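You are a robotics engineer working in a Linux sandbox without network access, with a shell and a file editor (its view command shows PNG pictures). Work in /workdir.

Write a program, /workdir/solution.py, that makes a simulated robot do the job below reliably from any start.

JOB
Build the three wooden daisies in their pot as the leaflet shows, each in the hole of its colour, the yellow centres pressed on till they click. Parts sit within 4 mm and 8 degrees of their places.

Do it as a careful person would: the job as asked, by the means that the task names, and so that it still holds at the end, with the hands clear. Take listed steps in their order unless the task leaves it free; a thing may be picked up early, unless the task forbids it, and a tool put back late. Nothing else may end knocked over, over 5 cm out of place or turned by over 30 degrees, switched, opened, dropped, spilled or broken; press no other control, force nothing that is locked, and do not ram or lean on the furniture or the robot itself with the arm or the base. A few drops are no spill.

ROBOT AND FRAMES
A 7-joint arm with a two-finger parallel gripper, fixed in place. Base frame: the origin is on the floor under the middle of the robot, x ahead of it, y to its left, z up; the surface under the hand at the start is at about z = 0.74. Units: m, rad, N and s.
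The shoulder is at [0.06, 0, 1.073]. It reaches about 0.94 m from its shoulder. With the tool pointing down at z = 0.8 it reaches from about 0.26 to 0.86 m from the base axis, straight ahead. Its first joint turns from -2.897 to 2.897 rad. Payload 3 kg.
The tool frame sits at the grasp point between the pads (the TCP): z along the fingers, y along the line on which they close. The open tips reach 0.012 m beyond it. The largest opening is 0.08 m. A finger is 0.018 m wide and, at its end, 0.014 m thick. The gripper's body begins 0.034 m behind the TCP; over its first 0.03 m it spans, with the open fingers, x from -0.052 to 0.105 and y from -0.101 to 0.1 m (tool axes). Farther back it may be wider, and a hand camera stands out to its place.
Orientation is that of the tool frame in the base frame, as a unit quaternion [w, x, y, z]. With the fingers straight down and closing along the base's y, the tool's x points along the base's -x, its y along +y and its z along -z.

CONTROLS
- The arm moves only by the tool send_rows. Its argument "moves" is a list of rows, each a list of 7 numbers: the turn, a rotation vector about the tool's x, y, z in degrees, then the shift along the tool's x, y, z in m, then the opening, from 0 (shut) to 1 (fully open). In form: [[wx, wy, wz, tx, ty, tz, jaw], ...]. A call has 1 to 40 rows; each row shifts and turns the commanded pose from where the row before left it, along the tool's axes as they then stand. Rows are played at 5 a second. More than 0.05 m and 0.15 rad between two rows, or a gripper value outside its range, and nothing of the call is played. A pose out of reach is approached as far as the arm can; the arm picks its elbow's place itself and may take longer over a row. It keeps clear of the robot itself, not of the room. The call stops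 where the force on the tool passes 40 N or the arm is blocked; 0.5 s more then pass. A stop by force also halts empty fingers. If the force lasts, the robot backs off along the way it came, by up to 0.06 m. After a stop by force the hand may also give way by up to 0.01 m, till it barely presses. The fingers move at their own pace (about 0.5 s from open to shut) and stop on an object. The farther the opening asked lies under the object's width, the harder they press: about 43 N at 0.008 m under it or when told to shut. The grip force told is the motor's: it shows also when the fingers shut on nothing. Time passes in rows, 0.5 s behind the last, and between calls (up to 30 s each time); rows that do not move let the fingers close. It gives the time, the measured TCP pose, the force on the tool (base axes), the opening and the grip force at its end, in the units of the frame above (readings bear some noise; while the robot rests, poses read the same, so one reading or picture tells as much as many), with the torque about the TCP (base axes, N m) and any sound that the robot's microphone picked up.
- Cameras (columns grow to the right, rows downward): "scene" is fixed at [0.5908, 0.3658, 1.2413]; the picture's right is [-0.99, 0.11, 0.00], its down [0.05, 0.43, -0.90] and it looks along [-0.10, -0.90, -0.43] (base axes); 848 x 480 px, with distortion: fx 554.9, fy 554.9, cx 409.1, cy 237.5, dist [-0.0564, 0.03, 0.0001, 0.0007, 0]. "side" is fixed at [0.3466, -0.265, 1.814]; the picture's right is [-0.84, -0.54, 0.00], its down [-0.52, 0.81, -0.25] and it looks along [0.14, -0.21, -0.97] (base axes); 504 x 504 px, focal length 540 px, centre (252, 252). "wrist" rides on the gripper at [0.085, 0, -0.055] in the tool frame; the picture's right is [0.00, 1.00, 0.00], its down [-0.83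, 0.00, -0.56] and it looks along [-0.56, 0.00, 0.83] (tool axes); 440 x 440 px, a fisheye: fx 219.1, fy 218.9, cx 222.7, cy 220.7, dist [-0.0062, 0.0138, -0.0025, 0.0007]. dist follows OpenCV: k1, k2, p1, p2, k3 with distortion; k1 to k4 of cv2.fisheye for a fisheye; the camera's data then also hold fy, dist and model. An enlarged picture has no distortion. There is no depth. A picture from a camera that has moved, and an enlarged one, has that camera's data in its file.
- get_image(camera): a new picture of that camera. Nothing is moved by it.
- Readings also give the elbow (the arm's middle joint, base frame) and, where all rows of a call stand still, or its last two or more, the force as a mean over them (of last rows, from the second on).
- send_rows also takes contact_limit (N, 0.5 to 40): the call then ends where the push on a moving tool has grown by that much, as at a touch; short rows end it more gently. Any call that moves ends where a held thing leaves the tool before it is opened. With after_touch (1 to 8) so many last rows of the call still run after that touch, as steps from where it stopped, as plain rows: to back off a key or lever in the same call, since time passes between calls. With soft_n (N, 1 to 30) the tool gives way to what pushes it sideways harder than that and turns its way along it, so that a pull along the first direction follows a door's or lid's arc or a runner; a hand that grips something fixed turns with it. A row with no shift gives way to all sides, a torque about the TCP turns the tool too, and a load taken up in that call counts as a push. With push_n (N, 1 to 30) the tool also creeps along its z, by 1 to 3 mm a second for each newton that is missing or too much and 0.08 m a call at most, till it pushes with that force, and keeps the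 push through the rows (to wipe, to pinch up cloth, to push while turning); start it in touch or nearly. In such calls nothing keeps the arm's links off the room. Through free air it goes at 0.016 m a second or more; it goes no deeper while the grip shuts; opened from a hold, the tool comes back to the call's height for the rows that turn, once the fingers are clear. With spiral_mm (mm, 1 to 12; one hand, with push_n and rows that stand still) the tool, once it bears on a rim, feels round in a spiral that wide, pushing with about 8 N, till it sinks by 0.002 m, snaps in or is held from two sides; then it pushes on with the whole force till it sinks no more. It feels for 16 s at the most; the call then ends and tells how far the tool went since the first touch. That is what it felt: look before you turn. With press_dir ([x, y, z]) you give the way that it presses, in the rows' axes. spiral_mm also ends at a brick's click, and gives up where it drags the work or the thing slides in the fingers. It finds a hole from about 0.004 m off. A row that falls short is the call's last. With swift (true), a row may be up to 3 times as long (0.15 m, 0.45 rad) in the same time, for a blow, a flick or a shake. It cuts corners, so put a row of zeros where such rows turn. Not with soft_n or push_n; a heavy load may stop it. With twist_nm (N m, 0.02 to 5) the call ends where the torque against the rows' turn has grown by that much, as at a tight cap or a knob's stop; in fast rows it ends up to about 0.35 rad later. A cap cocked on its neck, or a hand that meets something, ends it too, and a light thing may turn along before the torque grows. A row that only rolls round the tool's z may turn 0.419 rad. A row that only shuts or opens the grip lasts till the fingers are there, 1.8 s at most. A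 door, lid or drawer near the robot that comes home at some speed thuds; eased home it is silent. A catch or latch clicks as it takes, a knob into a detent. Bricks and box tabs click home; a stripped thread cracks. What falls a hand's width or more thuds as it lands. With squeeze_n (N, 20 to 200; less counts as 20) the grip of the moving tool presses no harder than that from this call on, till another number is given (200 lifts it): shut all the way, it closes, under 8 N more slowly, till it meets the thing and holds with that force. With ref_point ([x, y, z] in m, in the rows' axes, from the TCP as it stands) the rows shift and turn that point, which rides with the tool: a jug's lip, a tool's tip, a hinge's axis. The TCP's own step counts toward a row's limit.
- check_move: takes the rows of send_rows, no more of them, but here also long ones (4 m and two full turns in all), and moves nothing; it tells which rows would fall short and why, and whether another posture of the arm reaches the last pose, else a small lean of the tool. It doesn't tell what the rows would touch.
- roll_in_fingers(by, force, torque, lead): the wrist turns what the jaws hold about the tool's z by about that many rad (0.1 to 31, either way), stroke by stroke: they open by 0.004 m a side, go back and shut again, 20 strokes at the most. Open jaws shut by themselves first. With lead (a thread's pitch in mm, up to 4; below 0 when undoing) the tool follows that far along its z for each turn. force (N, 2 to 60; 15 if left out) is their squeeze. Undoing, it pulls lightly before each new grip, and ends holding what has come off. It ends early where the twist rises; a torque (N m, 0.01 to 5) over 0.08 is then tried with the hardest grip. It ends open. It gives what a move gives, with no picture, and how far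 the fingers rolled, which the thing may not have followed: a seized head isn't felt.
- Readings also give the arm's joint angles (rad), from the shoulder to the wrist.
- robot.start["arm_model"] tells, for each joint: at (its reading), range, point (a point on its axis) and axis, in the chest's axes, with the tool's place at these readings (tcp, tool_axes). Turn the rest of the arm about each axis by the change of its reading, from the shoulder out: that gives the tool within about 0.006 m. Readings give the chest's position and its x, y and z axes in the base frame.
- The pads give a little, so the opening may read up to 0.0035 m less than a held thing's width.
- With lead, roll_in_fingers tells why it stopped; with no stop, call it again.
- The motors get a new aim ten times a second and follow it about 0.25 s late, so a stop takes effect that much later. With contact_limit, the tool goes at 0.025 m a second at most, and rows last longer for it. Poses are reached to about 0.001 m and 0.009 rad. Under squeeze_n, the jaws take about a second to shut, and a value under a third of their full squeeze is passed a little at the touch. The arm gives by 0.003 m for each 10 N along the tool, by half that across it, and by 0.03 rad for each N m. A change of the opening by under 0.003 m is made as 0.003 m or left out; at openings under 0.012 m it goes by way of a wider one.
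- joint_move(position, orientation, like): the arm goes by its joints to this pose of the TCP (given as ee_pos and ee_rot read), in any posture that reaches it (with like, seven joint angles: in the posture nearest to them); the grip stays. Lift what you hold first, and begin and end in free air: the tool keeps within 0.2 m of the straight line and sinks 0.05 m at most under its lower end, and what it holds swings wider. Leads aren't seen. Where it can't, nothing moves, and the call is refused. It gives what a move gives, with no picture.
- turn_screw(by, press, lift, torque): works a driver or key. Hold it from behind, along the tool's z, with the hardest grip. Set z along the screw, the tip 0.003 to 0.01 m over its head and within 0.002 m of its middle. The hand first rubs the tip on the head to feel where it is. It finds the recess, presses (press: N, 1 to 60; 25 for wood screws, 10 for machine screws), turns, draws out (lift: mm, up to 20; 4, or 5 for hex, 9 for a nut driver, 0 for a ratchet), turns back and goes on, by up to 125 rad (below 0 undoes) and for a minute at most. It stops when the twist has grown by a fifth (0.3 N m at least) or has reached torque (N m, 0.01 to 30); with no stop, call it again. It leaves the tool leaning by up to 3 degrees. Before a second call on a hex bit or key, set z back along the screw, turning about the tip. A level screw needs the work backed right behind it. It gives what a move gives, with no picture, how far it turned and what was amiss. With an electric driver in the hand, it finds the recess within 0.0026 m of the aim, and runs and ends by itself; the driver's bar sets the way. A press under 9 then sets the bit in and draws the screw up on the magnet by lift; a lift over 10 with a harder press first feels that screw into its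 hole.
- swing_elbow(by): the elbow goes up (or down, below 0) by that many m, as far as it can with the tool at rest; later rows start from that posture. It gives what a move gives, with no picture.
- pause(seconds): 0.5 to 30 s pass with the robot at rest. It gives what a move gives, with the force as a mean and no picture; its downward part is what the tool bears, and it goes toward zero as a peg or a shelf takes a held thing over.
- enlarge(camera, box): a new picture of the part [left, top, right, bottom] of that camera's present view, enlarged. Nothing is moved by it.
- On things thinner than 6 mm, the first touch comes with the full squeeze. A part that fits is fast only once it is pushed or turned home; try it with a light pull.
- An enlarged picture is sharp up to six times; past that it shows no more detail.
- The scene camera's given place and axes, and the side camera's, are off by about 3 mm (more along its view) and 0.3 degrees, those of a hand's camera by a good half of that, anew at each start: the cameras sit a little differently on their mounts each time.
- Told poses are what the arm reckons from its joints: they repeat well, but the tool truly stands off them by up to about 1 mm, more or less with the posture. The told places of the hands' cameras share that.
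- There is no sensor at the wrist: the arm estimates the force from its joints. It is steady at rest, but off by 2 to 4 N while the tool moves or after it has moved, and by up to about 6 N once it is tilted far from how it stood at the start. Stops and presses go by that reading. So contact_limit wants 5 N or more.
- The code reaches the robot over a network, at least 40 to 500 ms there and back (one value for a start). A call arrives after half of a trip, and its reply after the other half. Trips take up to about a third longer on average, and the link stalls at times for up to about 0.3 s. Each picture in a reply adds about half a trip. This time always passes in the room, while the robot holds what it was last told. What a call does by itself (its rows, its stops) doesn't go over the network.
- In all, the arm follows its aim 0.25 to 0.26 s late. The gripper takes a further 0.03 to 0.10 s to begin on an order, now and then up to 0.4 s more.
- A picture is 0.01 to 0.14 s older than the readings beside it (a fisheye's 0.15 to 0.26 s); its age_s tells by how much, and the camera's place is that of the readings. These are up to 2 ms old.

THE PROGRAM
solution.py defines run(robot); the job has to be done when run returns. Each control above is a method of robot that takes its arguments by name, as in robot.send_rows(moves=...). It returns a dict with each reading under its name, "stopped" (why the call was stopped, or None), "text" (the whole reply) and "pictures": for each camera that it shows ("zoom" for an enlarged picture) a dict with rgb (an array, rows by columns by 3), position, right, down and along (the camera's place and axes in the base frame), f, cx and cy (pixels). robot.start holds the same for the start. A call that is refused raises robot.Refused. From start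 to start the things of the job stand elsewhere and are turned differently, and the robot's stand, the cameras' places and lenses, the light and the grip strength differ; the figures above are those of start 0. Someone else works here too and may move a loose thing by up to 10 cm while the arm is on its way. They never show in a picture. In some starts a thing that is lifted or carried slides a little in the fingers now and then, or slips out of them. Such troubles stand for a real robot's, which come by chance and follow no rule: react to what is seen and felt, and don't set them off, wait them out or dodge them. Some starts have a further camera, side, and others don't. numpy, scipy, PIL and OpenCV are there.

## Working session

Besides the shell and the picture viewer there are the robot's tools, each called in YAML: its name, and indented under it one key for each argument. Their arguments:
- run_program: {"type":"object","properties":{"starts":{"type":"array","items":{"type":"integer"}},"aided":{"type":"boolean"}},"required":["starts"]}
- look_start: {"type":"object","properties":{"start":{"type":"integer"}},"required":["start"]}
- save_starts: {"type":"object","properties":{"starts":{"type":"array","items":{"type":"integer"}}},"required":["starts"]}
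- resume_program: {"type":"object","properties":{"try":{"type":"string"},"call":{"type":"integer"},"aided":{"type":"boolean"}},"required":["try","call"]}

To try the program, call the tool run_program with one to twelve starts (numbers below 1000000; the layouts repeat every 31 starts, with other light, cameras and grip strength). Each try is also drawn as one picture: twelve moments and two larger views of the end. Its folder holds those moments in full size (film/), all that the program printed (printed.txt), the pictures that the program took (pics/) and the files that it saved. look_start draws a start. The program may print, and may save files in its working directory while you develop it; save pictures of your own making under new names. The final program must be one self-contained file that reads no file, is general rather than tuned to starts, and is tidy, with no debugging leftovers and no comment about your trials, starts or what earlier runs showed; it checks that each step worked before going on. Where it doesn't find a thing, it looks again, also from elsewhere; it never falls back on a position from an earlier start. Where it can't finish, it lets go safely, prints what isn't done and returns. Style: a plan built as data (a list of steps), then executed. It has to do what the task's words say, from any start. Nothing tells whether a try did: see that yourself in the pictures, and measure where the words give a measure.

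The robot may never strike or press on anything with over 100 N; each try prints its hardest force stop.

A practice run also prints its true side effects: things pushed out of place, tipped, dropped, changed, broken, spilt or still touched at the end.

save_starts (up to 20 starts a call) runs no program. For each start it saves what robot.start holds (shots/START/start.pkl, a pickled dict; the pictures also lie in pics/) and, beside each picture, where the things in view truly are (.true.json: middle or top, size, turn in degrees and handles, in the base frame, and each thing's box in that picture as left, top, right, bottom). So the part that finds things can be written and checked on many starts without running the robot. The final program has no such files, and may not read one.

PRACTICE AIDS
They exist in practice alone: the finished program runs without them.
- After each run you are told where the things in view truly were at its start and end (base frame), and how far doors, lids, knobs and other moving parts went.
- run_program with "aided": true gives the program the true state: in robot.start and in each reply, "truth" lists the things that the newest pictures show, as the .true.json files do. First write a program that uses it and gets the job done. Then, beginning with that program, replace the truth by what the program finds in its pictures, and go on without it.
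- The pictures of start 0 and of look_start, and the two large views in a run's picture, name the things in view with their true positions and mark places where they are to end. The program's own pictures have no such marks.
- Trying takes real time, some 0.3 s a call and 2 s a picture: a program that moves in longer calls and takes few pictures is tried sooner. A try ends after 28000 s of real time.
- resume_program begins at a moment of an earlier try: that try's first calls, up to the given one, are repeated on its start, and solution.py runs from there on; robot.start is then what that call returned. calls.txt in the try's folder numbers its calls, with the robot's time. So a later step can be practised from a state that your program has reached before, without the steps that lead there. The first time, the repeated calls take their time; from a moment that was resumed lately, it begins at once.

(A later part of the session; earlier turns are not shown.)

run_program:
  starts: [4]
  aided: true

```text
start 4: the program ran to its end; ended at 162 s after 159 calls; force stops 0; side effects: dai stem long is still touched; picture: runs/012_start4/film.png
truly, at the start (base frame, m): short stem middle [0.75, 0.22, 0.804], turned -90.0 degrees; leaf sleeve middle [0.789, 0.095, 0.762], turned 12.0 degrees; large blue bloom middle [0.76, 0.014, 0.756], turned -37.0 degrees; medium stem middle [0.75, 0.29, 0.818], turned -90.0 degrees; leaf sleeve middle [0.694, 0.243, 0.762], turned -82.0 degrees; large pink bloom middle [0.656, -0.301, 0.756], turned -119.0 degrees; small white bloom middle [0.635, -0.09, 0.759], turned -90.0 degrees; long stem middle [0.75, 0.36, 0.833], turned -90.0 degrees; leaf sleeve middle [0.799, 0.353, 0.762], turned -24.0 degrees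; large white bloom middle [0.754, -0.177, 0.756], turned 138.0 degrees; small pink bloom middle [0.635, -0.175, 0.759], turned -90.0 degrees; daisy centre middle [0.54, 0.22, 0.756], turned -90.0 degrees; daisy centre middle [0.497, 0.306, 0.756], turned -154.0 degrees; daisy centre middle [0.561, 0.435, 0.756], turned -84.0 degrees; daisy pot middle [0.63, 0.07, 0.777], turned -90.0 degrees; daisy work board middle [0.65, 0.07, 0.756], turned -90.0 degrees
truly, at the end (base frame, m): short stem middle [0.61, 0.035, 0.832], turned -105.0 degrees; leaf sleeve middle [0.789, 0.095, 0.762], turned 12.0 degrees; large blue bloom middle [0.525, -0.072, 0.756], turned -12.0 degrees; medium stem middle [0.61, 0.105, 0.846], turned -105.0 degrees; leaf sleeve middle [0.694, 0.243, 0.762], turned -82.0 degrees; large pink bloom middle [0.656, -0.301, 0.756], turned -119.0 degrees; small white bloom middle [0.635, -0.09, 0.759], turned -90.0 degrees; long stem middle [0.667, 0.067, 0.931], turned -106.0 degrees; leaf sleeve middle [0.799, 0.353, 0.762], turned -24.0 degrees; large white bloom middle [0.754, -0.177, 0.756], turned 138.0 degrees; small pink bloom middle [0.635, -0.175, 0.759], turned -90.0 degrees; daisy centre middle [0.54, 0.22, 0.756], turned -90.0 degrees; daisy centre middle [0.497, 0.306, 0.756], turned -154.0 degrees; daisy centre middle [0.561, 0.435, 0.756], turned -84.0 degrees; daisy pot middle [0.63, 0.07, 0.777], turned -90.0 degrees; daisy work board middle [0.65, 0.07, 0.756], turned -90.0 degrees
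mount the white stem of the white daisy: the white stem did not go in
mount the white stem of the white daisy: the hole does not show
mount the white stem of the white daisy: the hole does not show
mount the white stem of the white daisy: the hole does not show
mount the white stem of the white daisy: the hole does not show
mount the white stem of the white daisy: the hole does not show
Not done: mount the white stem of the white daisy; mount the leaf sleeve of the blue daisy; mount the leaf sleeve of the pink daisy; mount the leaf sleeve of the white daisy; mount the large blue bloom of the blue daisy; mount the large pink bloom of the pink daisy; mount the large white bloom of the white daisy; mount the small white bloom of the pink daisy; mount the small pink bloom of the white daisy; mount the yellow centre of the blue daisy; press the yellow centre of the blue daisy; mount the yellow centre of the pink daisy; press the yellow centre of the pink daisy; mount the yellow centre of the white daisy; press the yellow centre of the white daisy; withdraw
```

```bash
cd /workdir && git log --oneline | head && ls && ls dev && wc -l dev/p*.py
```

```text
dev
mont.py
mt.py
pics
runs
shots
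solution.py
start0
tab.py
base.py
build.sh
dbg.py
e1.py
e2.py
e3.py
e4.py
e5.py
e6.py
e7.py
e8.py
opt.py
p1_geom.py
p2_vision.py
p3_plan.py
p4_robot.py
p5_look.py
p6_job.py
vis.py
  335 dev/p1_geom.py
  204 dev/p2_vision.py
  257 dev/p3_plan.py
  313 dev/p4_robot.py
  169 dev/p5_look.py
  400 dev/p6_job.py
 1678 total
```

```bash
cd /workdir && cat dev/p1_geom.py
```

```text
"""Build the three wooden daisies in their pot, in the leaflet's order.

Every part is found by laying its drawing over the hand camera's pictures.
Grasps and paths are chosen against a model of the hand, the forearm and the
things on the table.  The job itself is the list PLAN near the end.
"""
import itertools
from dataclasses import dataclass, field, replace

import cv2
import numpy as np
from scipy.spatial import ConvexHull
from scipy.spatial.transform import Rotation

MM = 0.001
DEG = np.pi / 180
UP = np.array([0.0, 0.0, 1.0])
TABLE_Z = 0.74


# ---------------------------------------------------------------- geometry

def pose(place=(0, 0, 0), axes=None):
    T = np.eye(4)
    T[:3, 3] = place
    if axes is not None:
        T[:3, :3] = axes
    return T


def turn(vector):
    return cv2.Rodrigues(np.asarray(vector, float))[0]


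def turn_between(A, B):
    """Rotation vector, in A's axes, from the axes of pose A to those of B."""
    return Rotation.from_matrix(A[:3, :3].T @ B[:3, :3]).as_rotvec()


def upright(place, spin=0.0):
    return pose(place, turn(spin * UP))


def apply(T, points):
    return np.asarray(points) @ T[:3, :3].T + T[:3, 3]


def inverse(T):
    return pose(-T[:3, :3].T @ T[:3, 3], T[:3, :3].T)


def shifted(T, by):
    return pose(T[:3, 3] + by, T[:3, :3])


def rigid(axes):
    """The rotation nearest to axes that were told in a few decimals."""
    return Rotation.from_matrix(np.array(axes, float).T).as_matrix()


def unit(v):
    return v / np.maximum(np.linalg.norm(v, axis=-1, keepdims=True), 1e-12)


def wrap(angle, period=2 * np.pi):
    return (angle + period / 2) % period - period / 2


def spin_of(T):
    return np.arctan2(T[1, 0] - T[0, 1], T[0, 0] + T[1, 1])


def lean_of(T):
    return np.arccos(np.clip(T[2, 2], -1, 1))


def bearing(vector):
    return np.arctan2(vector[1], vector[0])


def level(angle):
    return np.array([np.cos(angle), np.sin(angle), 0.0])


def circle(radius, z, count):
    return np.array([radius * level(a) + z * UP for a in np.arange(count) * 2 * np.pi / count])


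class Convex:
    """A convex solid, from its corners in mm."""

    def __init__(self, corners, colour=None):
        self.hull = ConvexHull(np.asarray(corners, float) * MM)
        self.corners = self.hull.points[self.hull.vertices]
        first = np.unique(self.hull.equations.round(5) + 0.0, axis=0, return_index=True)[1]
        self.planes = self.hull.equations[first]
        self.low, self.high = self.corners.min(0), self.corners.max(0)
        self.colour = colour

    def heights(self, points):
        return points @ self.planes[:, :3].T + self.planes[:, 3]

    def distance(self, points):
        """Signed distance, a little too small off the corners."""
        return self.heights(points).max(-1)

    def hides(self, eye, points, slack):
        """Which sight lines from the eye to the points pass deeper than slack through it."""
        a, b = self.heights(eye) + slack, self.heights(points) + slack
        cross = a / np.where(np.abs(a - b) < 1e-12, 1e-12, a - b)
        enter = np.where(a > 0, np.where(b > 0, 2.0, cross), 0.0).max(1)
        leave = np.where((a <= 0) & (b > 0), cross, 1.0).min(1)
        return enter < leave

    def edges(self, spacing):
        """Rows of point, tangent and the normals of the two faces, along all edges."""
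        rows, normals = [], self.hull.equations[:, :3]
        for i, neighbours in enumerate(self.hull.neighbors):
            for k, j in enumerate(neighbours):
                if j > i and normals[i] @ normals[j] < 0.99999:
                    a, b = self.hull.points[np.delete(self.hull.simplices[i], k)]
                    count = round(np.linalg.norm(b - a) / spacing + 0.1)
                    rows += [(a + (b - a) * (n + 0.5) / count, unit(b - a), normals[i], normals[j])
                             for n in range(count)]
        return np.array(rows)

    def skin(self, spacing):
        """Points all over the surface."""
        points = [self.corners]
        for a, b, c in self.hull.points[self.hull.simplices]:
            count = int(max(np.linalg.norm([b - a, c - a, c - b], axis=1)) / spacing * 2) + 1
            u, v = (m.ravel() / count for m in np.mgrid[:count + 1, :count + 1])
            points.append((a + np.outer(u, b - a) + np.outer(v, c - a))[u + v <= 1])
        points = np.vstack(points)
        first = np.unique((points / spacing).round(), axis=0, return_index=True)[1]
        return points[np.union1d(first, np.arange(len(self.corners)))]


def block(xs, ys, zs, colour=None):
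    return Convex(list(itertools.product(xs, ys, zs)), colour)


def turned(profile, colour=None, at=(0, 0), sides=32):
    """A solid of revolution from (radius, z) pairs."""
    return Convex(np.vstack([circle(r, z, sides) for r, z in profile]) + [*at, 0], colour)


def rod(radius, z0, z1, at=(0, 0)):
    """A coarse prism round a cylinder."""
    return turned([(radius * 1.035, z0), (radius * 1.035, z1)], at=at, sides=12)


def rim(radius, z, colour, at=(0, 0), facing=1, hole=False):
    """The edge of a disc or of a hole on a level face, in the rows of Convex.edges."""
    out = circle(1.0, 0.0, int(np.clip(8 * radius, 28, 120)))
    points = (out * radius + [*at, z]) * MM
    return np.stack([points, np.cross(UP, out), np.tile(facing * UP, (len(out), 1)),
                     -out if hole else out], 1), colour


class Shape:
    """What a thing looks like (pieces, rims) and the room that it takes (bulk)."""

    def __init__(self, pieces, rims=(), bulk=None, spacing=1.2 * MM):
        self.pieces, self.bulk = pieces, bulk or pieces
        groups = []
        for piece in pieces:
            rows = piece.edges(spacing)
            for other in pieces:
                if other is not piece:
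                    rows = rows[other.distance(rows[:, 0]) > 0.02 * MM]
            groups.append((rows, piece.colour))
        solid = sum(len(rows) for rows, _ in groups)
        groups += rims
        self.edges = np.concatenate([rows for rows, _ in groups])
        self.colours = np.array([colour or 'any' for rows, colour in groups for _ in rows])
        self.is_rim = np.arange(len(self.edges)) >= solid
        self.corners = np.vstack([piece.corners for piece in pieces] or [self.edges[:, 0]])
        self.middle = (self.corners.min(0) + self.corners.max(0)) / 2
        self.radius = np.linalg.norm(self.corners - self.middle, axis=1).max()


# ---------------------------------------------------------------- the kit, in mm

class Kind(Shape):
    """A loose part.  Its frame has z along its axis and the origin under its foot.

    order: how many times it repeats round the axis (0: round).  A grip lies between pads
    that are width apart, and turned from the frame by one of grip_spins.  The pads touch
    it on lines along the axis, at grip_lines from it and over the heights grip_span.
    """

    def __init__(self, name, colour, order, pieces, rims, bulk,
                 width, grip_span, grip_spins=(0,), grip_lines=(0,)):
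        super().__init__(pieces, rims, bulk)
        self.name, self.colour, self.order, self.width = name, colour, order, width * MM
        self.grip_spins, self.grip_lines = np.multiply(grip_spins, DEG), np.multiply(grip_lines, MM)
        self.grip_span = np.multiply(grip_span, MM)
        self.height = self.corners[:, 2].max()
        self.skin = np.vstack([piece.skin(4 * MM) for piece in bulk])
        self.is_stem = name.endswith('stem')

    def spins(self):
        """The turns about the axis after which it looks the same."""
        return np.linspace(0, 2 * np.pi, self.order or 24, endpoint=False)


def stem(colour, length, tip):
    neck = length - tip
    pieces = [turned([(3.2, 0), (4, 0.8), (4, neck)], 'green'),
              turned([(2.5, neck), (2.5, length - 0.8), (1.7, length)], colour)]
    kind = Kind(f'{colour} stem', 'green', 0, pieces, [], [rod(4, 0, neck), rod(2.5, neck, length)],
                width=8, grip_span=(neck - 18, neck))
    kind.neck = neck * MM
    return kind


def petals(count, half_outline, z0, z1, colour):
    flat = [(x, side * y) for x, y in half_outline for side in (1, -1)]
    corners = np.array([(x, y, z) for x, y in flat for z in (z0, z1)])
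    return [Convex(corners @ turn(UP * 2 * np.pi * k / count).T, colour) for k in range(count)]


def large_bloom(colour):
    pieces = petals(10, [(0, 1.0), (20.8, 5.85), (25.3, 4.2), (27, 0)], 6.2, 14, colour)
    pieces.append(turned([(8, 0), (8, 6.2)], colour))
    rims = [rim(2.9, 14, colour, hole=True), rim(2.9, 0, colour, facing=-1, hole=True)]
    return Kind(f'large {colour} bloom', colour, 10, pieces, rims, [rod(26.5, 6, 14), rod(8, 0, 6)],
                width=51.4, grip_span=(6, 14), grip_lines=(-4.5, 4.5))


def small_bloom(colour):
    pieces = petals(8, [(0, 1.1), (13.6, 4.75), (16.8, 3.45), (18, 0)], 0, 8, colour)
    rims = [rim(2.9, 8, colour, hole=True), rim(2.9, 0, colour, facing=-1, hole=True)]
    return Kind(f'small {colour} bloom', colour, 8, pieces, rims, [rod(17.5, 0, 8)],
                width=33.7, grip_span=(0, 8), grip_spins=(22.5,), grip_lines=(-3.5, 3.5))


def sleeve():
    root, along = np.array([7.0, 0, 5.0]), np.array([20.3, 0, 16.0])
    across, face = np.array([0, 6.4, 0]), 0.9 * np.cross(unit(along), [0, 1, 0])
    leaf = np.array([root + t * along + side * abs(np.sin(np.pi * t)) ** 0.87 * across + skin * face
                     for t in np.linspace(0, 1, 11) for side in (1, -1) for skin in (1, -1)])
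    leaves = [Convex(leaf, 'green'), Convex(leaf * [-1, -1, 1], 'green')]
    tube = turned([(7.6, 0), (8, 0.4), (8, 25.6), (7.6, 26)], 'green')
    rims = [rim(4.5, 25.3, 'green', hole=True), rim(4.5, 0.7, 'green', facing=-1, hole=True)]
    return Kind('leaf sleeve', 'green', 2, [tube] + leaves, rims, [rod(8, 0, 26)] + leaves,
                width=16, grip_span=(11, 26), grip_spins=range(-80, 100, 10))


def centre():
    dome = turned([(8.55, 0), (9, 1), (9, 8.8), (7.4, 12.3), (4, 14.4), (0.1, 15)], 'yellow')
    return Kind('yellow centre', 'yellow', 0, [dome], [rim(2.7, 0.7, 'yellow', facing=-1, hole=True)],
                [turned([(9.3, 0), (9.3, 10), (4, 15)], sides=12)], width=18, grip_span=(1, 9))


KINDS = {kind.name: kind for kind in (
    stem('blue', 102, 23), stem('pink', 130, 31), stem('white', 160, 31), sleeve(),
    large_bloom('blue'), large_bloom('pink'), large_bloom('white'),
    small_bloom('white'), small_bloom('pink'), centre())}

# The pot's frame lies in the middle of its top, with the white hole toward y.
HOLES = {colour: 40 * level(angle * DEG)[:2]
         for colour, angle in (('white', 90), ('pink', 210), ('blue', 330))}
LEAF_SPINS = {'blue': 0.0, 'pink': 60 * DEG, 'white': 120 * DEG}
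HOLE_DEPTH = 24 * MM
POT_HEIGHT = 56 * MM
POT = Shape([], [rim(12.5, 0.3, colour, at) for colour, at in HOLES.items()]
            + [rim(4.5, 0.3, colour, at, hole=True) for colour, at in HOLES.items()]
            + [rim(59, 0, 'white', hole=True)],
            [turned([(66.5, -56), (66.5, -3), (63.5, 0)], sides=24)])

# The board's frame lies in the middle of its top, with the rack toward -x and y.
BOARD_THICKNESS, RAIL_HEIGHT = 9 * MM, 6 * MM
POT_ON_BOARD = pose((0, -20 * MM, POT_HEIGHT))
RACK_SEATS = [np.array([x, 100, 4]) * MM for x in (-290, -220, -150)]
TABLE = block((-1200, 1200), (-500, 600), (-200, -9))
PLATE = block((-410, 410), (-170, 170), (-9, 0))
RACK = block((-308, -132), (85, 115), (0, 24))
BOARD = Shape([PLATE, RACK], spacing=10 * MM, bulk=(
    [TABLE, PLATE, RACK] + [rod(3.5, 0, 12, (x, -10)) for x in (-290, -220, -150)]
    + [rod(2, 0, 12, (x, 85)) for x in (145, 235, 325)]
    + [block((x - 13.5, x + 13.5), (-38, 8), (0, 5.5)) for x in (160, 245)]))

# The leaflet's frame lies on the table, under the middle of its lower edge.
LEAFLET_TOP = np.array([0, 148, 257])
SHEET = Convex([[x, y, 0] + k * LEAFLET_TOP for x in (-210, 210) for y in (0, 3) for k in (0, 1)],
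               'white')
LEAFLET = Shape([SHEET], spacing=8 * MM,
                bulk=[SHEET, block((-210, 210), (0, 150), (0, 3))])
WALL = Convex(list(itertools.product((-900, 900), (175, 400), (0, 900))))


# ---------------------------------------------------------------- the hand, in mm

TIP_Z = 12.2 * MM
PAD_Z, PAD_HALF = 3.4 * MM, 8.8 * MM
FULL_OPENING = 0.08
CAMERA_CORNERS = [(95, -48.5), (75, -62), (86, -79), (106, -65.5)]
PALM = [block((-21, 21), (-104, 104), (-100, -35)),
        block((-30, 30), (-90, 108), (-135, -100)),
        rod(45, -250, -100),
        block((-52, -30), (-18, 18), (-80, -42)),
        Convex([(x, y, z) for x, z in CAMERA_CORNERS for y in (-13, 13)]),
        Convex([(x, y, z + dz) for x, z in ((82, -70), (22, -94)) for y in (-6, 6) for dz in (-6, 6)])]
FINGERS = {side: [block((-8.9, 8.9), (0, side * 15), (-5.6, 12.2)),
                  Convex([(sx * x, side * y, z) for sx in (-1, 1) for x, y, z in (
                      (9, 8.5, -5.6), (9, 19, -5.6), (10.5, 26.5, -24), (10.5, 26.5, -37),
                      (10.5, 12, -37))])] for side in (1, -1)}


def finger_marks(side):
    """The edges of an open fingertip that the hand camera sees."""
    rows = []
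    for ends in (((8.75, 40.5, 10.15), (8.75, 53, 10.15)), ((8.75, 49.55, 8), (8.75, 49.55, -4.5)),
                 ((8.75, 53.85, 9), (8.75, 54.3, -4.5)), ((8, 48.15, -5.25), (-8, 48.15, -5.25)),
                 ((-8.75, 40.5, -5.05), (-8.75, 47.5, -5.05))):
        a, b = np.array(ends) * [MM, side * MM, MM]
        rows += [(a + t * (b - a), unit(b - a), (1, 0, 0), (0, side, 1))
                 for t in np.linspace(0, 1, 16)]
    return np.array(rows, float), None


OPEN_FINGERTIPS = Shape([], [finger_marks(1), finger_marks(-1)])


def hand_solids(tool, opening):
    """The parts of the hand that can hide something, each with its pose."""
    return [(PALM[0], tool)] + [(piece, tool @ pose((0, side * opening / 2, 0)))
                                for side, pieces in FINGERS.items() for piece in pieces]


def tool_axes(heading, tilt=0.0):
    """The fingers point down, the camera looks toward the heading, and a tilt lowers it."""
    return turn(heading * UP) @ turn([0, -tilt, 0]) @ np.diag([-1.0, 1.0, -1.0])
```

```bash
cd /workdir && cat dev/p2_vision.py dev/p3_plan.py
```

```text
# ---------------------------------------------------------------- pictures

# colour: middle hue, hue tolerance (degrees), least saturation
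HUES = {'green': (138, 42, 0.22), 'blue': (200, 19, 0.36), 'pink': (333, 27, 0.20),
        'yellow': (52, 13, 0.48)}


def ramp(value, middle, width):
    return np.clip((value - middle) / width + 0.5, 0, 1)


def camera_pose(picture):
    return pose(picture['position'], rigid([picture['right'], picture['down'], picture['along']]))


class View:
    """A picture, its camera, and the hand as it stood then."""

    def __init__(self, picture, camera=None, tool=None, opening=0.0, balance=(1, 1, 1)):
        self.lens = picture
        self.rgb = np.asarray(picture['rgb'], np.float32) * np.float32(balance)
        self.camera = camera_pose(picture) if camera is None else camera
        self.eye, self.tool = self.camera[:3, 3], tool
        self.hand = [] if tool is None else hand_solids(tool, opening)
        self.cache = {}

    def project(self, points):
        """Pixels (column, row) of points in the base frame."""
        q = (np.asarray(points) - self.eye) @ self.camera[:3, :3]
        k = self.lens.get('dist', (0, 0, 0, 0))
        if self.lens.get('model') == 'fisheye':
            off = np.hypot(q[..., 0], q[..., 1]) + 1e-12
            a = np.arctan2(off, q[..., 2])
            scale = a * (1 + k[0] * a ** 2 + k[1] * a ** 4 + k[2] * a ** 6 + k[3] * a ** 8) / off
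        else:
            depth = np.maximum(q[..., 2], 1e-4)
            r2 = np.minimum((q[..., 0] ** 2 + q[..., 1] ** 2) / depth ** 2, 2.0)
            scale = (1 + k[0] * r2 + k[1] * r2 ** 2) / depth
        focal = [self.lens['f'], self.lens.get('fy', self.lens['f'])]
        return q[..., :2] * scale[..., None] * focal + [self.lens['cx'], self.lens['cy']]

    def inside(self, pixels, border=3):
        size = np.array(self.rgb.shape[1::-1])
        within = ((pixels > border) & (pixels < size - 1 - border)).all(-1)
        if self.lens.get('model') == 'fisheye':
            within &= np.linalg.norm(pixels - size / 2, axis=-1) < 0.52 * size[0]
        return within

    def hidden(self, points, solids, slack=0.15 * MM):
        return hidden(self.eye, points, self.hand + list(solids), slack)

    def likeness(self, colour):
        """How well each pixel fits a colour, from 0 to 1."""
        if colour not in self.cache:
            soft = cv2.GaussianBlur(self.rgb, (0, 0), 0.8) / 255
            hue, saturation, value = cv2.split(cv2.cvtColor(soft, cv2.COLOR_RGB2HSV))
            if colour == 'any':
                fits = np.ones_like(value)
            elif colour == 'white':
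                fits = (1 - ramp(saturation, 0.25, 0.1)) * ramp(value, 0.25, 0.2)
            else:
                middle, tolerance, least = HUES[colour]
                fits = (ramp(tolerance, np.abs(wrap(hue - middle, 360)), 0.4 * tolerance)
                        * ramp(saturation, least, 0.12) * ramp(value, 0.04, 0.04))
            self.cache[colour] = fits.astype(np.float32)
        return self.cache[colour]

    def slopes(self, blur):
        """The gradient of log brightness per channel, scaled to the height of a step."""
        if blur not in self.cache:
            soft = cv2.GaussianBlur(np.log(self.rgb + 20), (0, 0), blur)
            gain = 2.5 * np.hypot(blur, 0.9) / 8 / np.sqrt(3)
            self.cache[blur] = [cv2.Sobel(soft, cv2.CV_32F, *d, scale=gain) for d in ((1, 0), (0, 1))]
        return self.cache[blur]


def sample(image, pixels):
    pixels = pixels.astype(np.float32)
    return cv2.remap(image, pixels[..., 0], pixels[..., 1], cv2.INTER_LINEAR,
                     borderMode=cv2.BORDER_REPLICATE)


def hidden(eye, points, solids, slack=0.15 * MM):
    """Which points cannot be seen from the eye for the (Convex, pose) pairs."""
    covered = np.zeros(len(points), bool)
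    for piece, T in solids:
        back = inverse(T)
        start, ends = apply(back, eye), apply(back, points)
        middle, sight = (piece.low + piece.high) / 2 - start, ends - start
        along = np.clip(sight @ middle / (sight * sight).sum(1), 0, 1)
        near = ~covered & (np.linalg.norm(sight * along[:, None] - middle, axis=1)
                           < np.linalg.norm(piece.high - piece.low) / 2 - min(slack, 0))
        if near.any():
            covered[near] = piece.hides(start, ends[near], slack)
    return covered


# ---------------------------------------------------------------- laying a shape over pictures

def outline(shape, T, view, screens, most):
    """Indices of the shape's edge points that show in a view, and which border the background."""
    point, _, first, second = shape.edges.transpose(1, 0, 2)
    sight = apply(inverse(T), view.eye) - point
    front1, front2 = (first * sight).sum(1) > 0, (second * sight).sum(1) > 0
    contour = (front1 != front2) & ~shape.is_rim
    crease = front1 & front2 & ((first * second).sum(1) < 0.5)
    chosen = np.flatnonzero(np.where(shape.is_rim, front1, contour | crease))
    chosen = chosen[view.inside(view.project(apply(T, point[chosen])))]
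    if len(chosen) > 2 * most:
        chosen = chosen[np.linspace(0, len(chosen) - 1, 2 * most).astype(int)]
    world, own = apply(T, point[chosen]), [(piece, T) for piece in shape.pieces]
    covered = view.hidden(world, screens) | (~shape.is_rim[chosen] & hidden(view.eye, world, own))
    chosen = chosen[~covered]
    if len(chosen) > most:
        chosen = chosen[np.linspace(0, len(chosen) - 1, most).astype(int)]
    beside = apply(T, point[chosen] + 1.0 * MM * unit(first[chosen] + second[chosen]))
    beyond = view.eye + 3 * (beside - view.eye)
    return chosen, contour[chosen] & ~hidden(view.eye, beyond, own, 0.0)


def match_edges(shape, T, view, chosen, outer, reach):
    """Look across each edge point for the picture's edge.

    Gives the points, the directions in which they were sought (base frame), how far off
    the edge is there (m), the size of a pixel there (m) and how convincing the edge is.
    """
    point, tangent, first, second = shape.edges[chosen].transpose(1, 0, 2)
    point, tangent = apply(T, point), tangent @ T[:3, :3].T
    across = unit(np.cross(tangent, point - view.eye))
    sight = unit(point - view.eye)
    outward = np.where(shape.is_rim[chosen, None], second, unit(first) + unit(second)) @ T[:3, :3].T
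    across *= np.where((across * (outward - sight * (outward * sight).sum(1, keepdims=True))).sum(1)
                       < 0, -1, 1)[:, None]
    pixel = view.project(point)
    ahead = unit(view.project(point + 1e-4 * tangent) - pixel)
    normal = ahead[:, ::-1] * [1, -1]
    gain = ((view.project(point + 1e-4 * across) - pixel) * normal).sum(1) / 1e-4
    normal *= np.sign(gain)[:, None]
    grain = 1 / np.maximum(np.abs(gain), 1.0)
    span = max(reach / np.median(grain), 3.0)
    stride = 1 if span < 14 else 2 if span < 36 else 3
    steps = np.arange(-int(span / stride) - 1, int(span / stride) + 2) * stride
    lines = pixel[:, None] + steps[:, None] * normal[:, None]
    gx, gy = (sample(g, lines) for g in view.slopes(0.9 * stride))
    nx, ny = normal[:, 0, None, None], normal[:, 1, None, None]
    height = np.linalg.norm(gx * nx + gy * ny, axis=2)
    strength = np.maximum(height - np.linalg.norm(gx * ny - gy * nx, axis=2), 0)
    merit = strength ** 2 / (strength ** 2 + 0.09 ** 2) * (0.75 + 0.25 * np.minimum(strength, 1))
    merit *= view.inside(lines, 1)
    for colour in set(shape.colours[chosen]) - {'any'}:
        rows = shape.colours[chosen] == colour
        aside = (1.5 + stride) * normal[rows, None]
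        within, without = (sample(view.likeness(colour), lines[rows] + s * aside) for s in (-1, 1))
        merit[rows] *= 0.08 + 0.92 * within
        if colour != 'white':
            merit[rows] *= 1 - 0.7 * without * outer[rows, None]
    left, middle, right = height[:, :-2], height[:, 1:-1], height[:, 2:]
    merit = merit[:, 1:-1] * ((middle >= left) & (middle > right))
    best = (merit * np.exp(-(steps[1:-1] / span) ** 2 * 1.5)).argmax(1)
    at = np.arange(len(best)), best
    between = 0.5 * (left[at] - right[at]) / np.minimum(left[at] - 2 * middle[at] + right[at], -1e-6)
    offset = (steps[1:-1][best] + stride * np.clip(between, -0.5, 0.5)) * grain
    return point, across, offset, grain, merit[at]


def fit(shape, guess, views, leeway, reach=4 * MM, screens=(), held=False, pivot=None, most=260):
    """The pose near the guess at which the shape's edges lie on those of the views.

    leeway: the doubt in the guess, as three shifts (mm) and three turns (degrees) about the
    pivot.  With held, poses and leeway are in the tool's frame, else in the base frame.
    Gives the pose and the share of the edges that were found.
    """
    pivot = shape.middle if pivot is None else pivot
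    prior = np.diag(1 / (np.array(leeway, float) * ([MM] * 3 + [DEG] * 3) + 1e-7) ** 2)
    reaches = [max(reach * 0.62 ** (k // 2), 0.4 * MM) for k in range(14)]
    reaches = reaches[:reaches.index(reaches[-1]) + 2]
    T, moved = guess, np.zeros(6)
    frames = [view.tool if held else np.eye(4) for view in views]
    for count, reach in enumerate(reaches):
        if count in (0, 2, 5, 8):
            shown = [outline(shape, F @ T, view, screens, most) for view, F in zip(views, frames)]
        found = []
        for view, F, (chosen, outer) in zip(views, frames, shown):
            if len(chosen) > 5:
                point, across, offset, grain, merit = match_edges(shape, F @ T, view, chosen, outer, reach)
                lever, across = apply(inverse(F), point) - apply(T, pivot), across @ F[:3, :3]
                found.append((np.hstack([across, np.cross(lever, across)]), offset, grain, merit,
                              np.full(len(merit), min(1, 30 / len(merit)))))
        if not found:
            return guess, 0.0
        rows, offset, grain, merit, share = (np.concatenate(column) for column in zip(*found))
        noise = np.maximum(0.7 * grain, 0.2 * reach)
        step = np.zeros(6)
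        for _ in range(4):
            weight = share * merit / noise ** 2 / (1 + ((offset - rows @ step) / (1.5 * noise)) ** 2)
            step = np.linalg.solve((rows.T * weight) @ rows + prior,
                                   (rows.T * weight) @ offset - prior @ moved)
        moved += step
        axes = turn(step[3:]) @ T[:3, :3]
        T = pose(apply(T, pivot) + step[:3] - axes @ pivot, axes)
    miss = (offset - rows @ step) / np.maximum(1.8 * grain, 0.35 * MM)
    return T, float(np.mean(merit * np.exp(-miss ** 2)))


# ---------------------------------------------------------------- the arm and its room

AMPLE = 8 * MM
WRIST_RADIUS = 58 * MM
STRETCHED_ELBOW = 0.56


class Chain:
    """The arm's joints, from the robot's own description of them."""

    def __init__(self, start):
        model = start['arm_model']
        chest = pose(start['chest position'], rigid(start['chest axes']))
        self.at, self.limits = np.array(model['at']), np.array(model['range'])
        self.points = apply(chest, model['point'])
        self.axes = unit(np.array(model['axis']) @ chest[:3, :3].T)
        self.tool = chest @ pose(model['tcp'], rigid(model['tool_axes']))
        self.shoulder = self.points[1]
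        self.limits[3, 0] = STRETCHED_ELBOW

    def lines(self, angles):
        """A point on each joint's axis, these axes, and the tool's pose."""
        T, points, axes = np.eye(4), [], []
        for point, axis, change in zip(self.points, self.axes, angles - self.at):
            R = turn(axis * change)
            T = T @ pose(point - R @ point, R)
            points.append(apply(T, point))
            axes.append(T[:3, :3] @ axis)
        return np.array(points), np.array(axes), T @ self.tool

    def follow(self, angles, tool):
        """The joint angles nearest to the given ones that reach a pose, or None."""
        for _ in range(25):
            points, axes, T = self.lines(angles)
            miss = np.r_[tool[:3, 3] - T[:3, 3], T[:3, :3] @ turn_between(T, tool)]
            if np.abs(miss).max() < 0.5 * MM:
                return angles
            J = np.vstack([np.cross(axes, T[:3, 3] - points).T, axes.T])
            step = J.T @ np.linalg.solve(J @ J.T + 1e-5 * np.eye(6), miss)
            angles = angles + step * min(1, 0.25 / np.abs(step).max())
        return None

    def spare(self, angles):
        """How far each joint is from its nearer limit."""
        return np.minimum(angles - self.limits[:, 0], self.limits[:, 1] - angles)

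    def posture(self, tool):
        """The joint angles at a pose when it is reached with the elbow up, or None."""
        azimuth = bearing(tool[:3, 3] - self.shoulder)
        middle = self.limits[6].mean()
        roll = middle + wrap(azimuth - heading_and_lean(tool)[0] - middle)
        return self.follow(np.array([azimuth, 0.5, 0, 1.8, 0, 0.85, roll]), tool)

    def balls(self, angles):
        """Middles of balls that fill the wrist and the forearm."""
        points, axes, _ = self.lines(angles)
        wrist, side = points[5], axes[5]
        over_hand = wrist + np.cross(side, axes[6]) * (np.cross(side, axes[6]) @ (points[6] - wrist))
        return np.vstack([np.linspace(wrist + 0.01 * side, over_hand, 4),
                          np.linspace(wrist + 0.04 * side, wrist + 0.075 * side, 2),
                          np.linspace(wrist + 0.075 * side - 0.04 * axes[4], points[3], 8)])


def heading_and_lean(tool):
    """A tool's axes as a heading and, in that heading's frame, a rotation vector."""
    flipped = tool[:3, :3] @ tool_axes(0)
    heading = spin_of(flipped)
    return heading, Rotation.from_matrix(turn(-heading * UP) @ flipped).as_rotvec()


def outer_skin(pieces, spacing):
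    points = np.vstack([piece.skin(spacing) for piece in pieces])
    return points[np.min([piece.distance(points) for piece in pieces], 0) > -0.1 * MM]


PALM_SKIN = outer_skin(PALM, 7 * MM)
FINGER_SKINS = {side: outer_skin(pieces, 4 * MM) for side, pieces in FINGERS.items()}


def hand_skin(opening, load=()):
    """Points on the hand and on its load in the tool's frame, and the gap that each wants."""
    fingers = [skin + [0, side * opening / 2, 0] for side, skin in FINGER_SKINS.items()]
    points = np.vstack([PALM_SKIN, *fingers, np.reshape(load, (-1, 3))])
    return points, np.where(np.arange(len(points)) < len(PALM_SKIN), 3.5 * MM, 1.0 * MM)


class Room:
    """The things that the robot has to keep clear of, as (Convex, pose) pairs."""

    def __init__(self, solids):
        self.solids = [(piece, inverse(T)) for piece, T in solids]
        corners = [apply(T, piece.corners) for piece, T in solids]
        self.low = np.array([c.min(0) for c in corners])
        self.high = np.array([c.max(0) for c in corners])

    def gaps(self, points, wanted, ample=AMPLE):
        """For each solid, the room left between it and the points, up to an ample one."""
        gaps = np.full(len(self.solids), ample)
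        wanted = np.broadcast_to(wanted, len(points))
        low, high = self.low - wanted.max() - ample, self.high + wanted.max() + ample
        for i in np.flatnonzero(((low < points.max(0)) & (high > points.min(0))).all(1)):
            near = ((points > low[i]) & (points < high[i])).all(1)
            if near.any():
                piece, back = self.solids[i]
                gaps[i] = min(ample, (piece.distance(apply(back, points[near])) - wanted[near]).min())
        return gaps

    def robot_gaps(self, chain, angles, tool, skin):
        return np.minimum(self.gaps(apply(tool, skin[0]), skin[1]),
                          self.gaps(chain.balls(angles), WRIST_RADIUS + 4 * MM))


def awkwardness(chain, room, tool, opening, rise):
    """A cost for coming straight down to a pose from so high over it; None if that can't be done."""
    points, wanted = hand_skin(opening)
    gaps = AMPLE
    for height in np.linspace(0, rise, int(rise / (15 * MM)) + 2):
        gaps = np.minimum(gaps, room.gaps(apply(tool, points) + height * UP, wanted))
        if gaps.min() < 0:
            return None
    low = chain.posture(tool)
    high = None if low is None else chain.follow(low, shifted(tool, rise * UP))
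    if high is None or np.abs(high - low).max() > 0.6:
        return None
    spare = np.minimum(chain.spare(low), chain.spare(high))
    arm_gaps = room.gaps(chain.balls(low), WRIST_RADIUS + 12 * MM, 3 * AMPLE)
    if spare.min() < 0.04 or spare[6] < 0.15 or arm_gaps.min() < 0:
        return None
    return (np.sum((1 - gaps / AMPLE) ** 2) + np.sum((1 - arm_gaps / (3 * AMPLE)) ** 2)
            + 1.5 * np.sum(np.maximum(1 - spare / 0.35, 0) ** 2)
            + 1.5 * max(1 - low[5] / 0.4, 0) ** 2 + 0.2 * low[4] ** 2 + 0.3 * (1 - spare[6] / np.pi) ** 2)


# ---------------------------------------------------------------- paths

def straight(start, by, stride):
    count = int(np.ceil(np.linalg.norm(by) / stride))
    return [shifted(start, by * (k + 1) / count) for k in range(count)]


def crossing(start, goal, swing, righted):
    """Poses 1 cm and 3 degrees apart between two, on which the heading changes by swing.

    If righted, the tool points straight down half way.
    """
    (heading, lean), (_, last_lean) = heading_and_lean(start), heading_and_lean(goal)
    leaning = (2 * max(np.linalg.norm(lean), np.linalg.norm(last_lean)) if righted
               else np.linalg.norm(last_lean - lean))
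    way = goal[:3, 3] - start[:3, 3]
    count = int(max(np.linalg.norm(way) / 0.01, np.hypot(swing, leaning) / (2.7 * DEG))) + 1
    poses = []
    for t in np.arange(1, count + 1) / count:
        shares = (max(1 - 2 * t, 0), max(2 * t - 1, 0)) if righted else (1 - t, t)
        axes = turn((heading + t * swing) * UP) @ turn(shares[0] * lean + shares[1] * last_lean)
        poses.append(pose(start[:3, 3] + t * way, axes @ tool_axes(0)))
    return poses


def route(chain, room, angles, start, goal, skin):
    """The lowest clear way to a goal as three legs (up, across, down), or None."""
    swing = wrap(heading_and_lean(goal)[0] - heading_and_lean(start)[0])
    sweep = wrap(bearing(goal[:3, 3] - chain.shoulder) - bearing(start[:3, 3] - chain.shoulder))
    roll = angles[6] + angles[4] * np.cos(angles[5]) + sweep - chain.limits[6].mean()
    swings = sorted((swing, swing - np.sign(swing) * 2 * np.pi), key=lambda s: abs(roll - s))
    at_start = np.minimum(room.robot_gaps(chain, angles, start, skin) - 1 * MM, -0.5 * MM)
    least_spare = np.minimum(chain.spare(angles) - 0.02, 0)

    def passes(legs):
        posture = angles
        for leg, least in zip(legs, (at_start, 0.99 * AMPLE, -0.5 * MM)):
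            if any((room.gaps(apply(T, skin[0]), skin[1]) < least).any() for T in leg[::3]):
                return False
        for leg, least in zip(legs, (at_start, 0.99 * AMPLE, -0.5 * MM)):
            for T in leg:
                before, posture = posture, chain.follow(posture, T)
                if (posture is None or np.abs(posture - before).max() > 0.3
                        or (chain.spare(posture) < least_spare).any()
                        or (room.robot_gaps(chain, posture, T, skin) < least).any()):
                    return False
        return True

    for swing in (s for s in swings if abs(roll - s) < np.pi + 0.5):
        for extra in (0, 0.015, 0.03, 0.05, 0.07, 0.09, 0.12, 0.15, 0.19, 0.24, 0.3):
            height = min(start[2, 3], goal[2, 3]) + extra
            rise, fall = (max(height - T[2, 3], 0) * UP for T in (start, goal))
            up, over = shifted(start, rise), shifted(goal, fall)
            for righted in (False, True):
                legs = (straight(start, rise, 0.008), crossing(up, over, swing, righted),
                        straight(over, -fall, 0.008))
                if passes(legs):
                    return legs
    return None


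# ---------------------------------------------------------------- grasps

STEEPEST_LEAN = 47 * DEG
TIP_GAP = 1.8 * MM
PAD_OFFSETS = np.array(list(itertools.product(range(-10, 11), range(-14, 6)))) * MM


@dataclass(eq=False)
class Grasp:
    hold: np.ndarray    # the part's pose in the tool's frame
    tilt: float         # of the tool against the part's axis
    opening: float      # of the fingers as they come down
    cost: float


def pad_place(kind, axes, up, headroom, opening):
    """Where the TCP goes in a part's frame for these tool axes, and how well the pads hold.

    up: the vertical in the part's frame;  headroom: the height of its origin over the floor.
    """
    heights = np.arange(kind.grip_span[0] + 0.5 * MM, kind.grip_span[1], MM)
    flat = axes[:, [0, 2]]
    pads = heights.mean() * UP + PAD_OFFSETS @ flat.T
    drop = PAD_HALF * np.abs(flat.T @ UP).sum()
    fall = PAD_HALF * np.abs(flat.T @ up).sum() + (opening / 2 + 15 * MM) * abs(axes[:, 1] @ up)
    free = (pads[:, 2] - drop > 0.7 * TIP_GAP) & (pads @ up + headroom - fall > TIP_GAP)
    corners = kind.corners @ axes
    beside = corners[(np.abs(corners[:, 1]) > kind.width / 2 + 0.1 * MM)
                     & (np.abs(corners[:, 1]) < opening / 2 + 17 * MM)]
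    x, z = ((beside[:, None, [0, 2]] - pads @ flat)[..., k] for k in (0, 1))
    free &= ~((np.abs(x) < PAD_HALF + 1.5 * MM) & (z < PAD_HALF + 1.5 * MM)).any(0)
    x, z = ((kind.height * UP - pads) @ flat).T
    free &= (z > -33.5 * MM) | (np.abs(x) > 30 * MM)
    lengths = []
    for line in kind.grip_lines:
        touch = np.outer(heights, UP) + line * np.cross(axes[:, 1], UP)
        inside = PAD_HALF - np.abs((touch @ flat)[:, None] - pads @ flat).max(2)
        lengths.append(ramp(inside, 0.7 * MM, 1.4 * MM).sum(0))
    length = np.min(lengths, 0)
    merit = np.where(free, length - 0.15 * np.linalg.norm(PAD_OFFSETS, axis=1) / MM, -np.inf)
    best = merit.argmax()
    return pads[best] - PAD_Z * axes[:, 2], length[best] * MM * free[best]


def grasps(kind, T, floor):
    """The ways to take a part that lies at a pose, the best first."""
    found = []
    for spin, extra in itertools.product(kind.spins(), kind.grip_spins):
        for tilt in np.arange(-135, 136, 7.5) * DEG:
            axes = tool_axes(spin + extra, tilt)
            world = T[:3, :3] @ axes
            if world[2, 2] > -np.cos(STEEPEST_LEAN) or abs(world[2, 1]) > np.sin(14 * DEG):
                continue
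            for play, pinch in ((5 * MM, 0), (2.8 * MM, 0.6)):
                opening = kind.width + 2 * play
                place, length = pad_place(kind, axes, T[2, :3], T[2, 3] - floor, opening)
                if length > 2.5 * MM:
                    cost = (pinch + 4 * max(1 - length / (7 * MM), 0) + 1.5 * (1 + world[2, 2])
                            + (world[2, 1] / 0.2) ** 2 + (len(kind.grip_spins) > 1) * extra ** 2)
                    found.append(Grasp(inverse(pose(place, axes)), tilt, opening, cost))
    return sorted(found, key=lambda grasp: grasp.cost)
```

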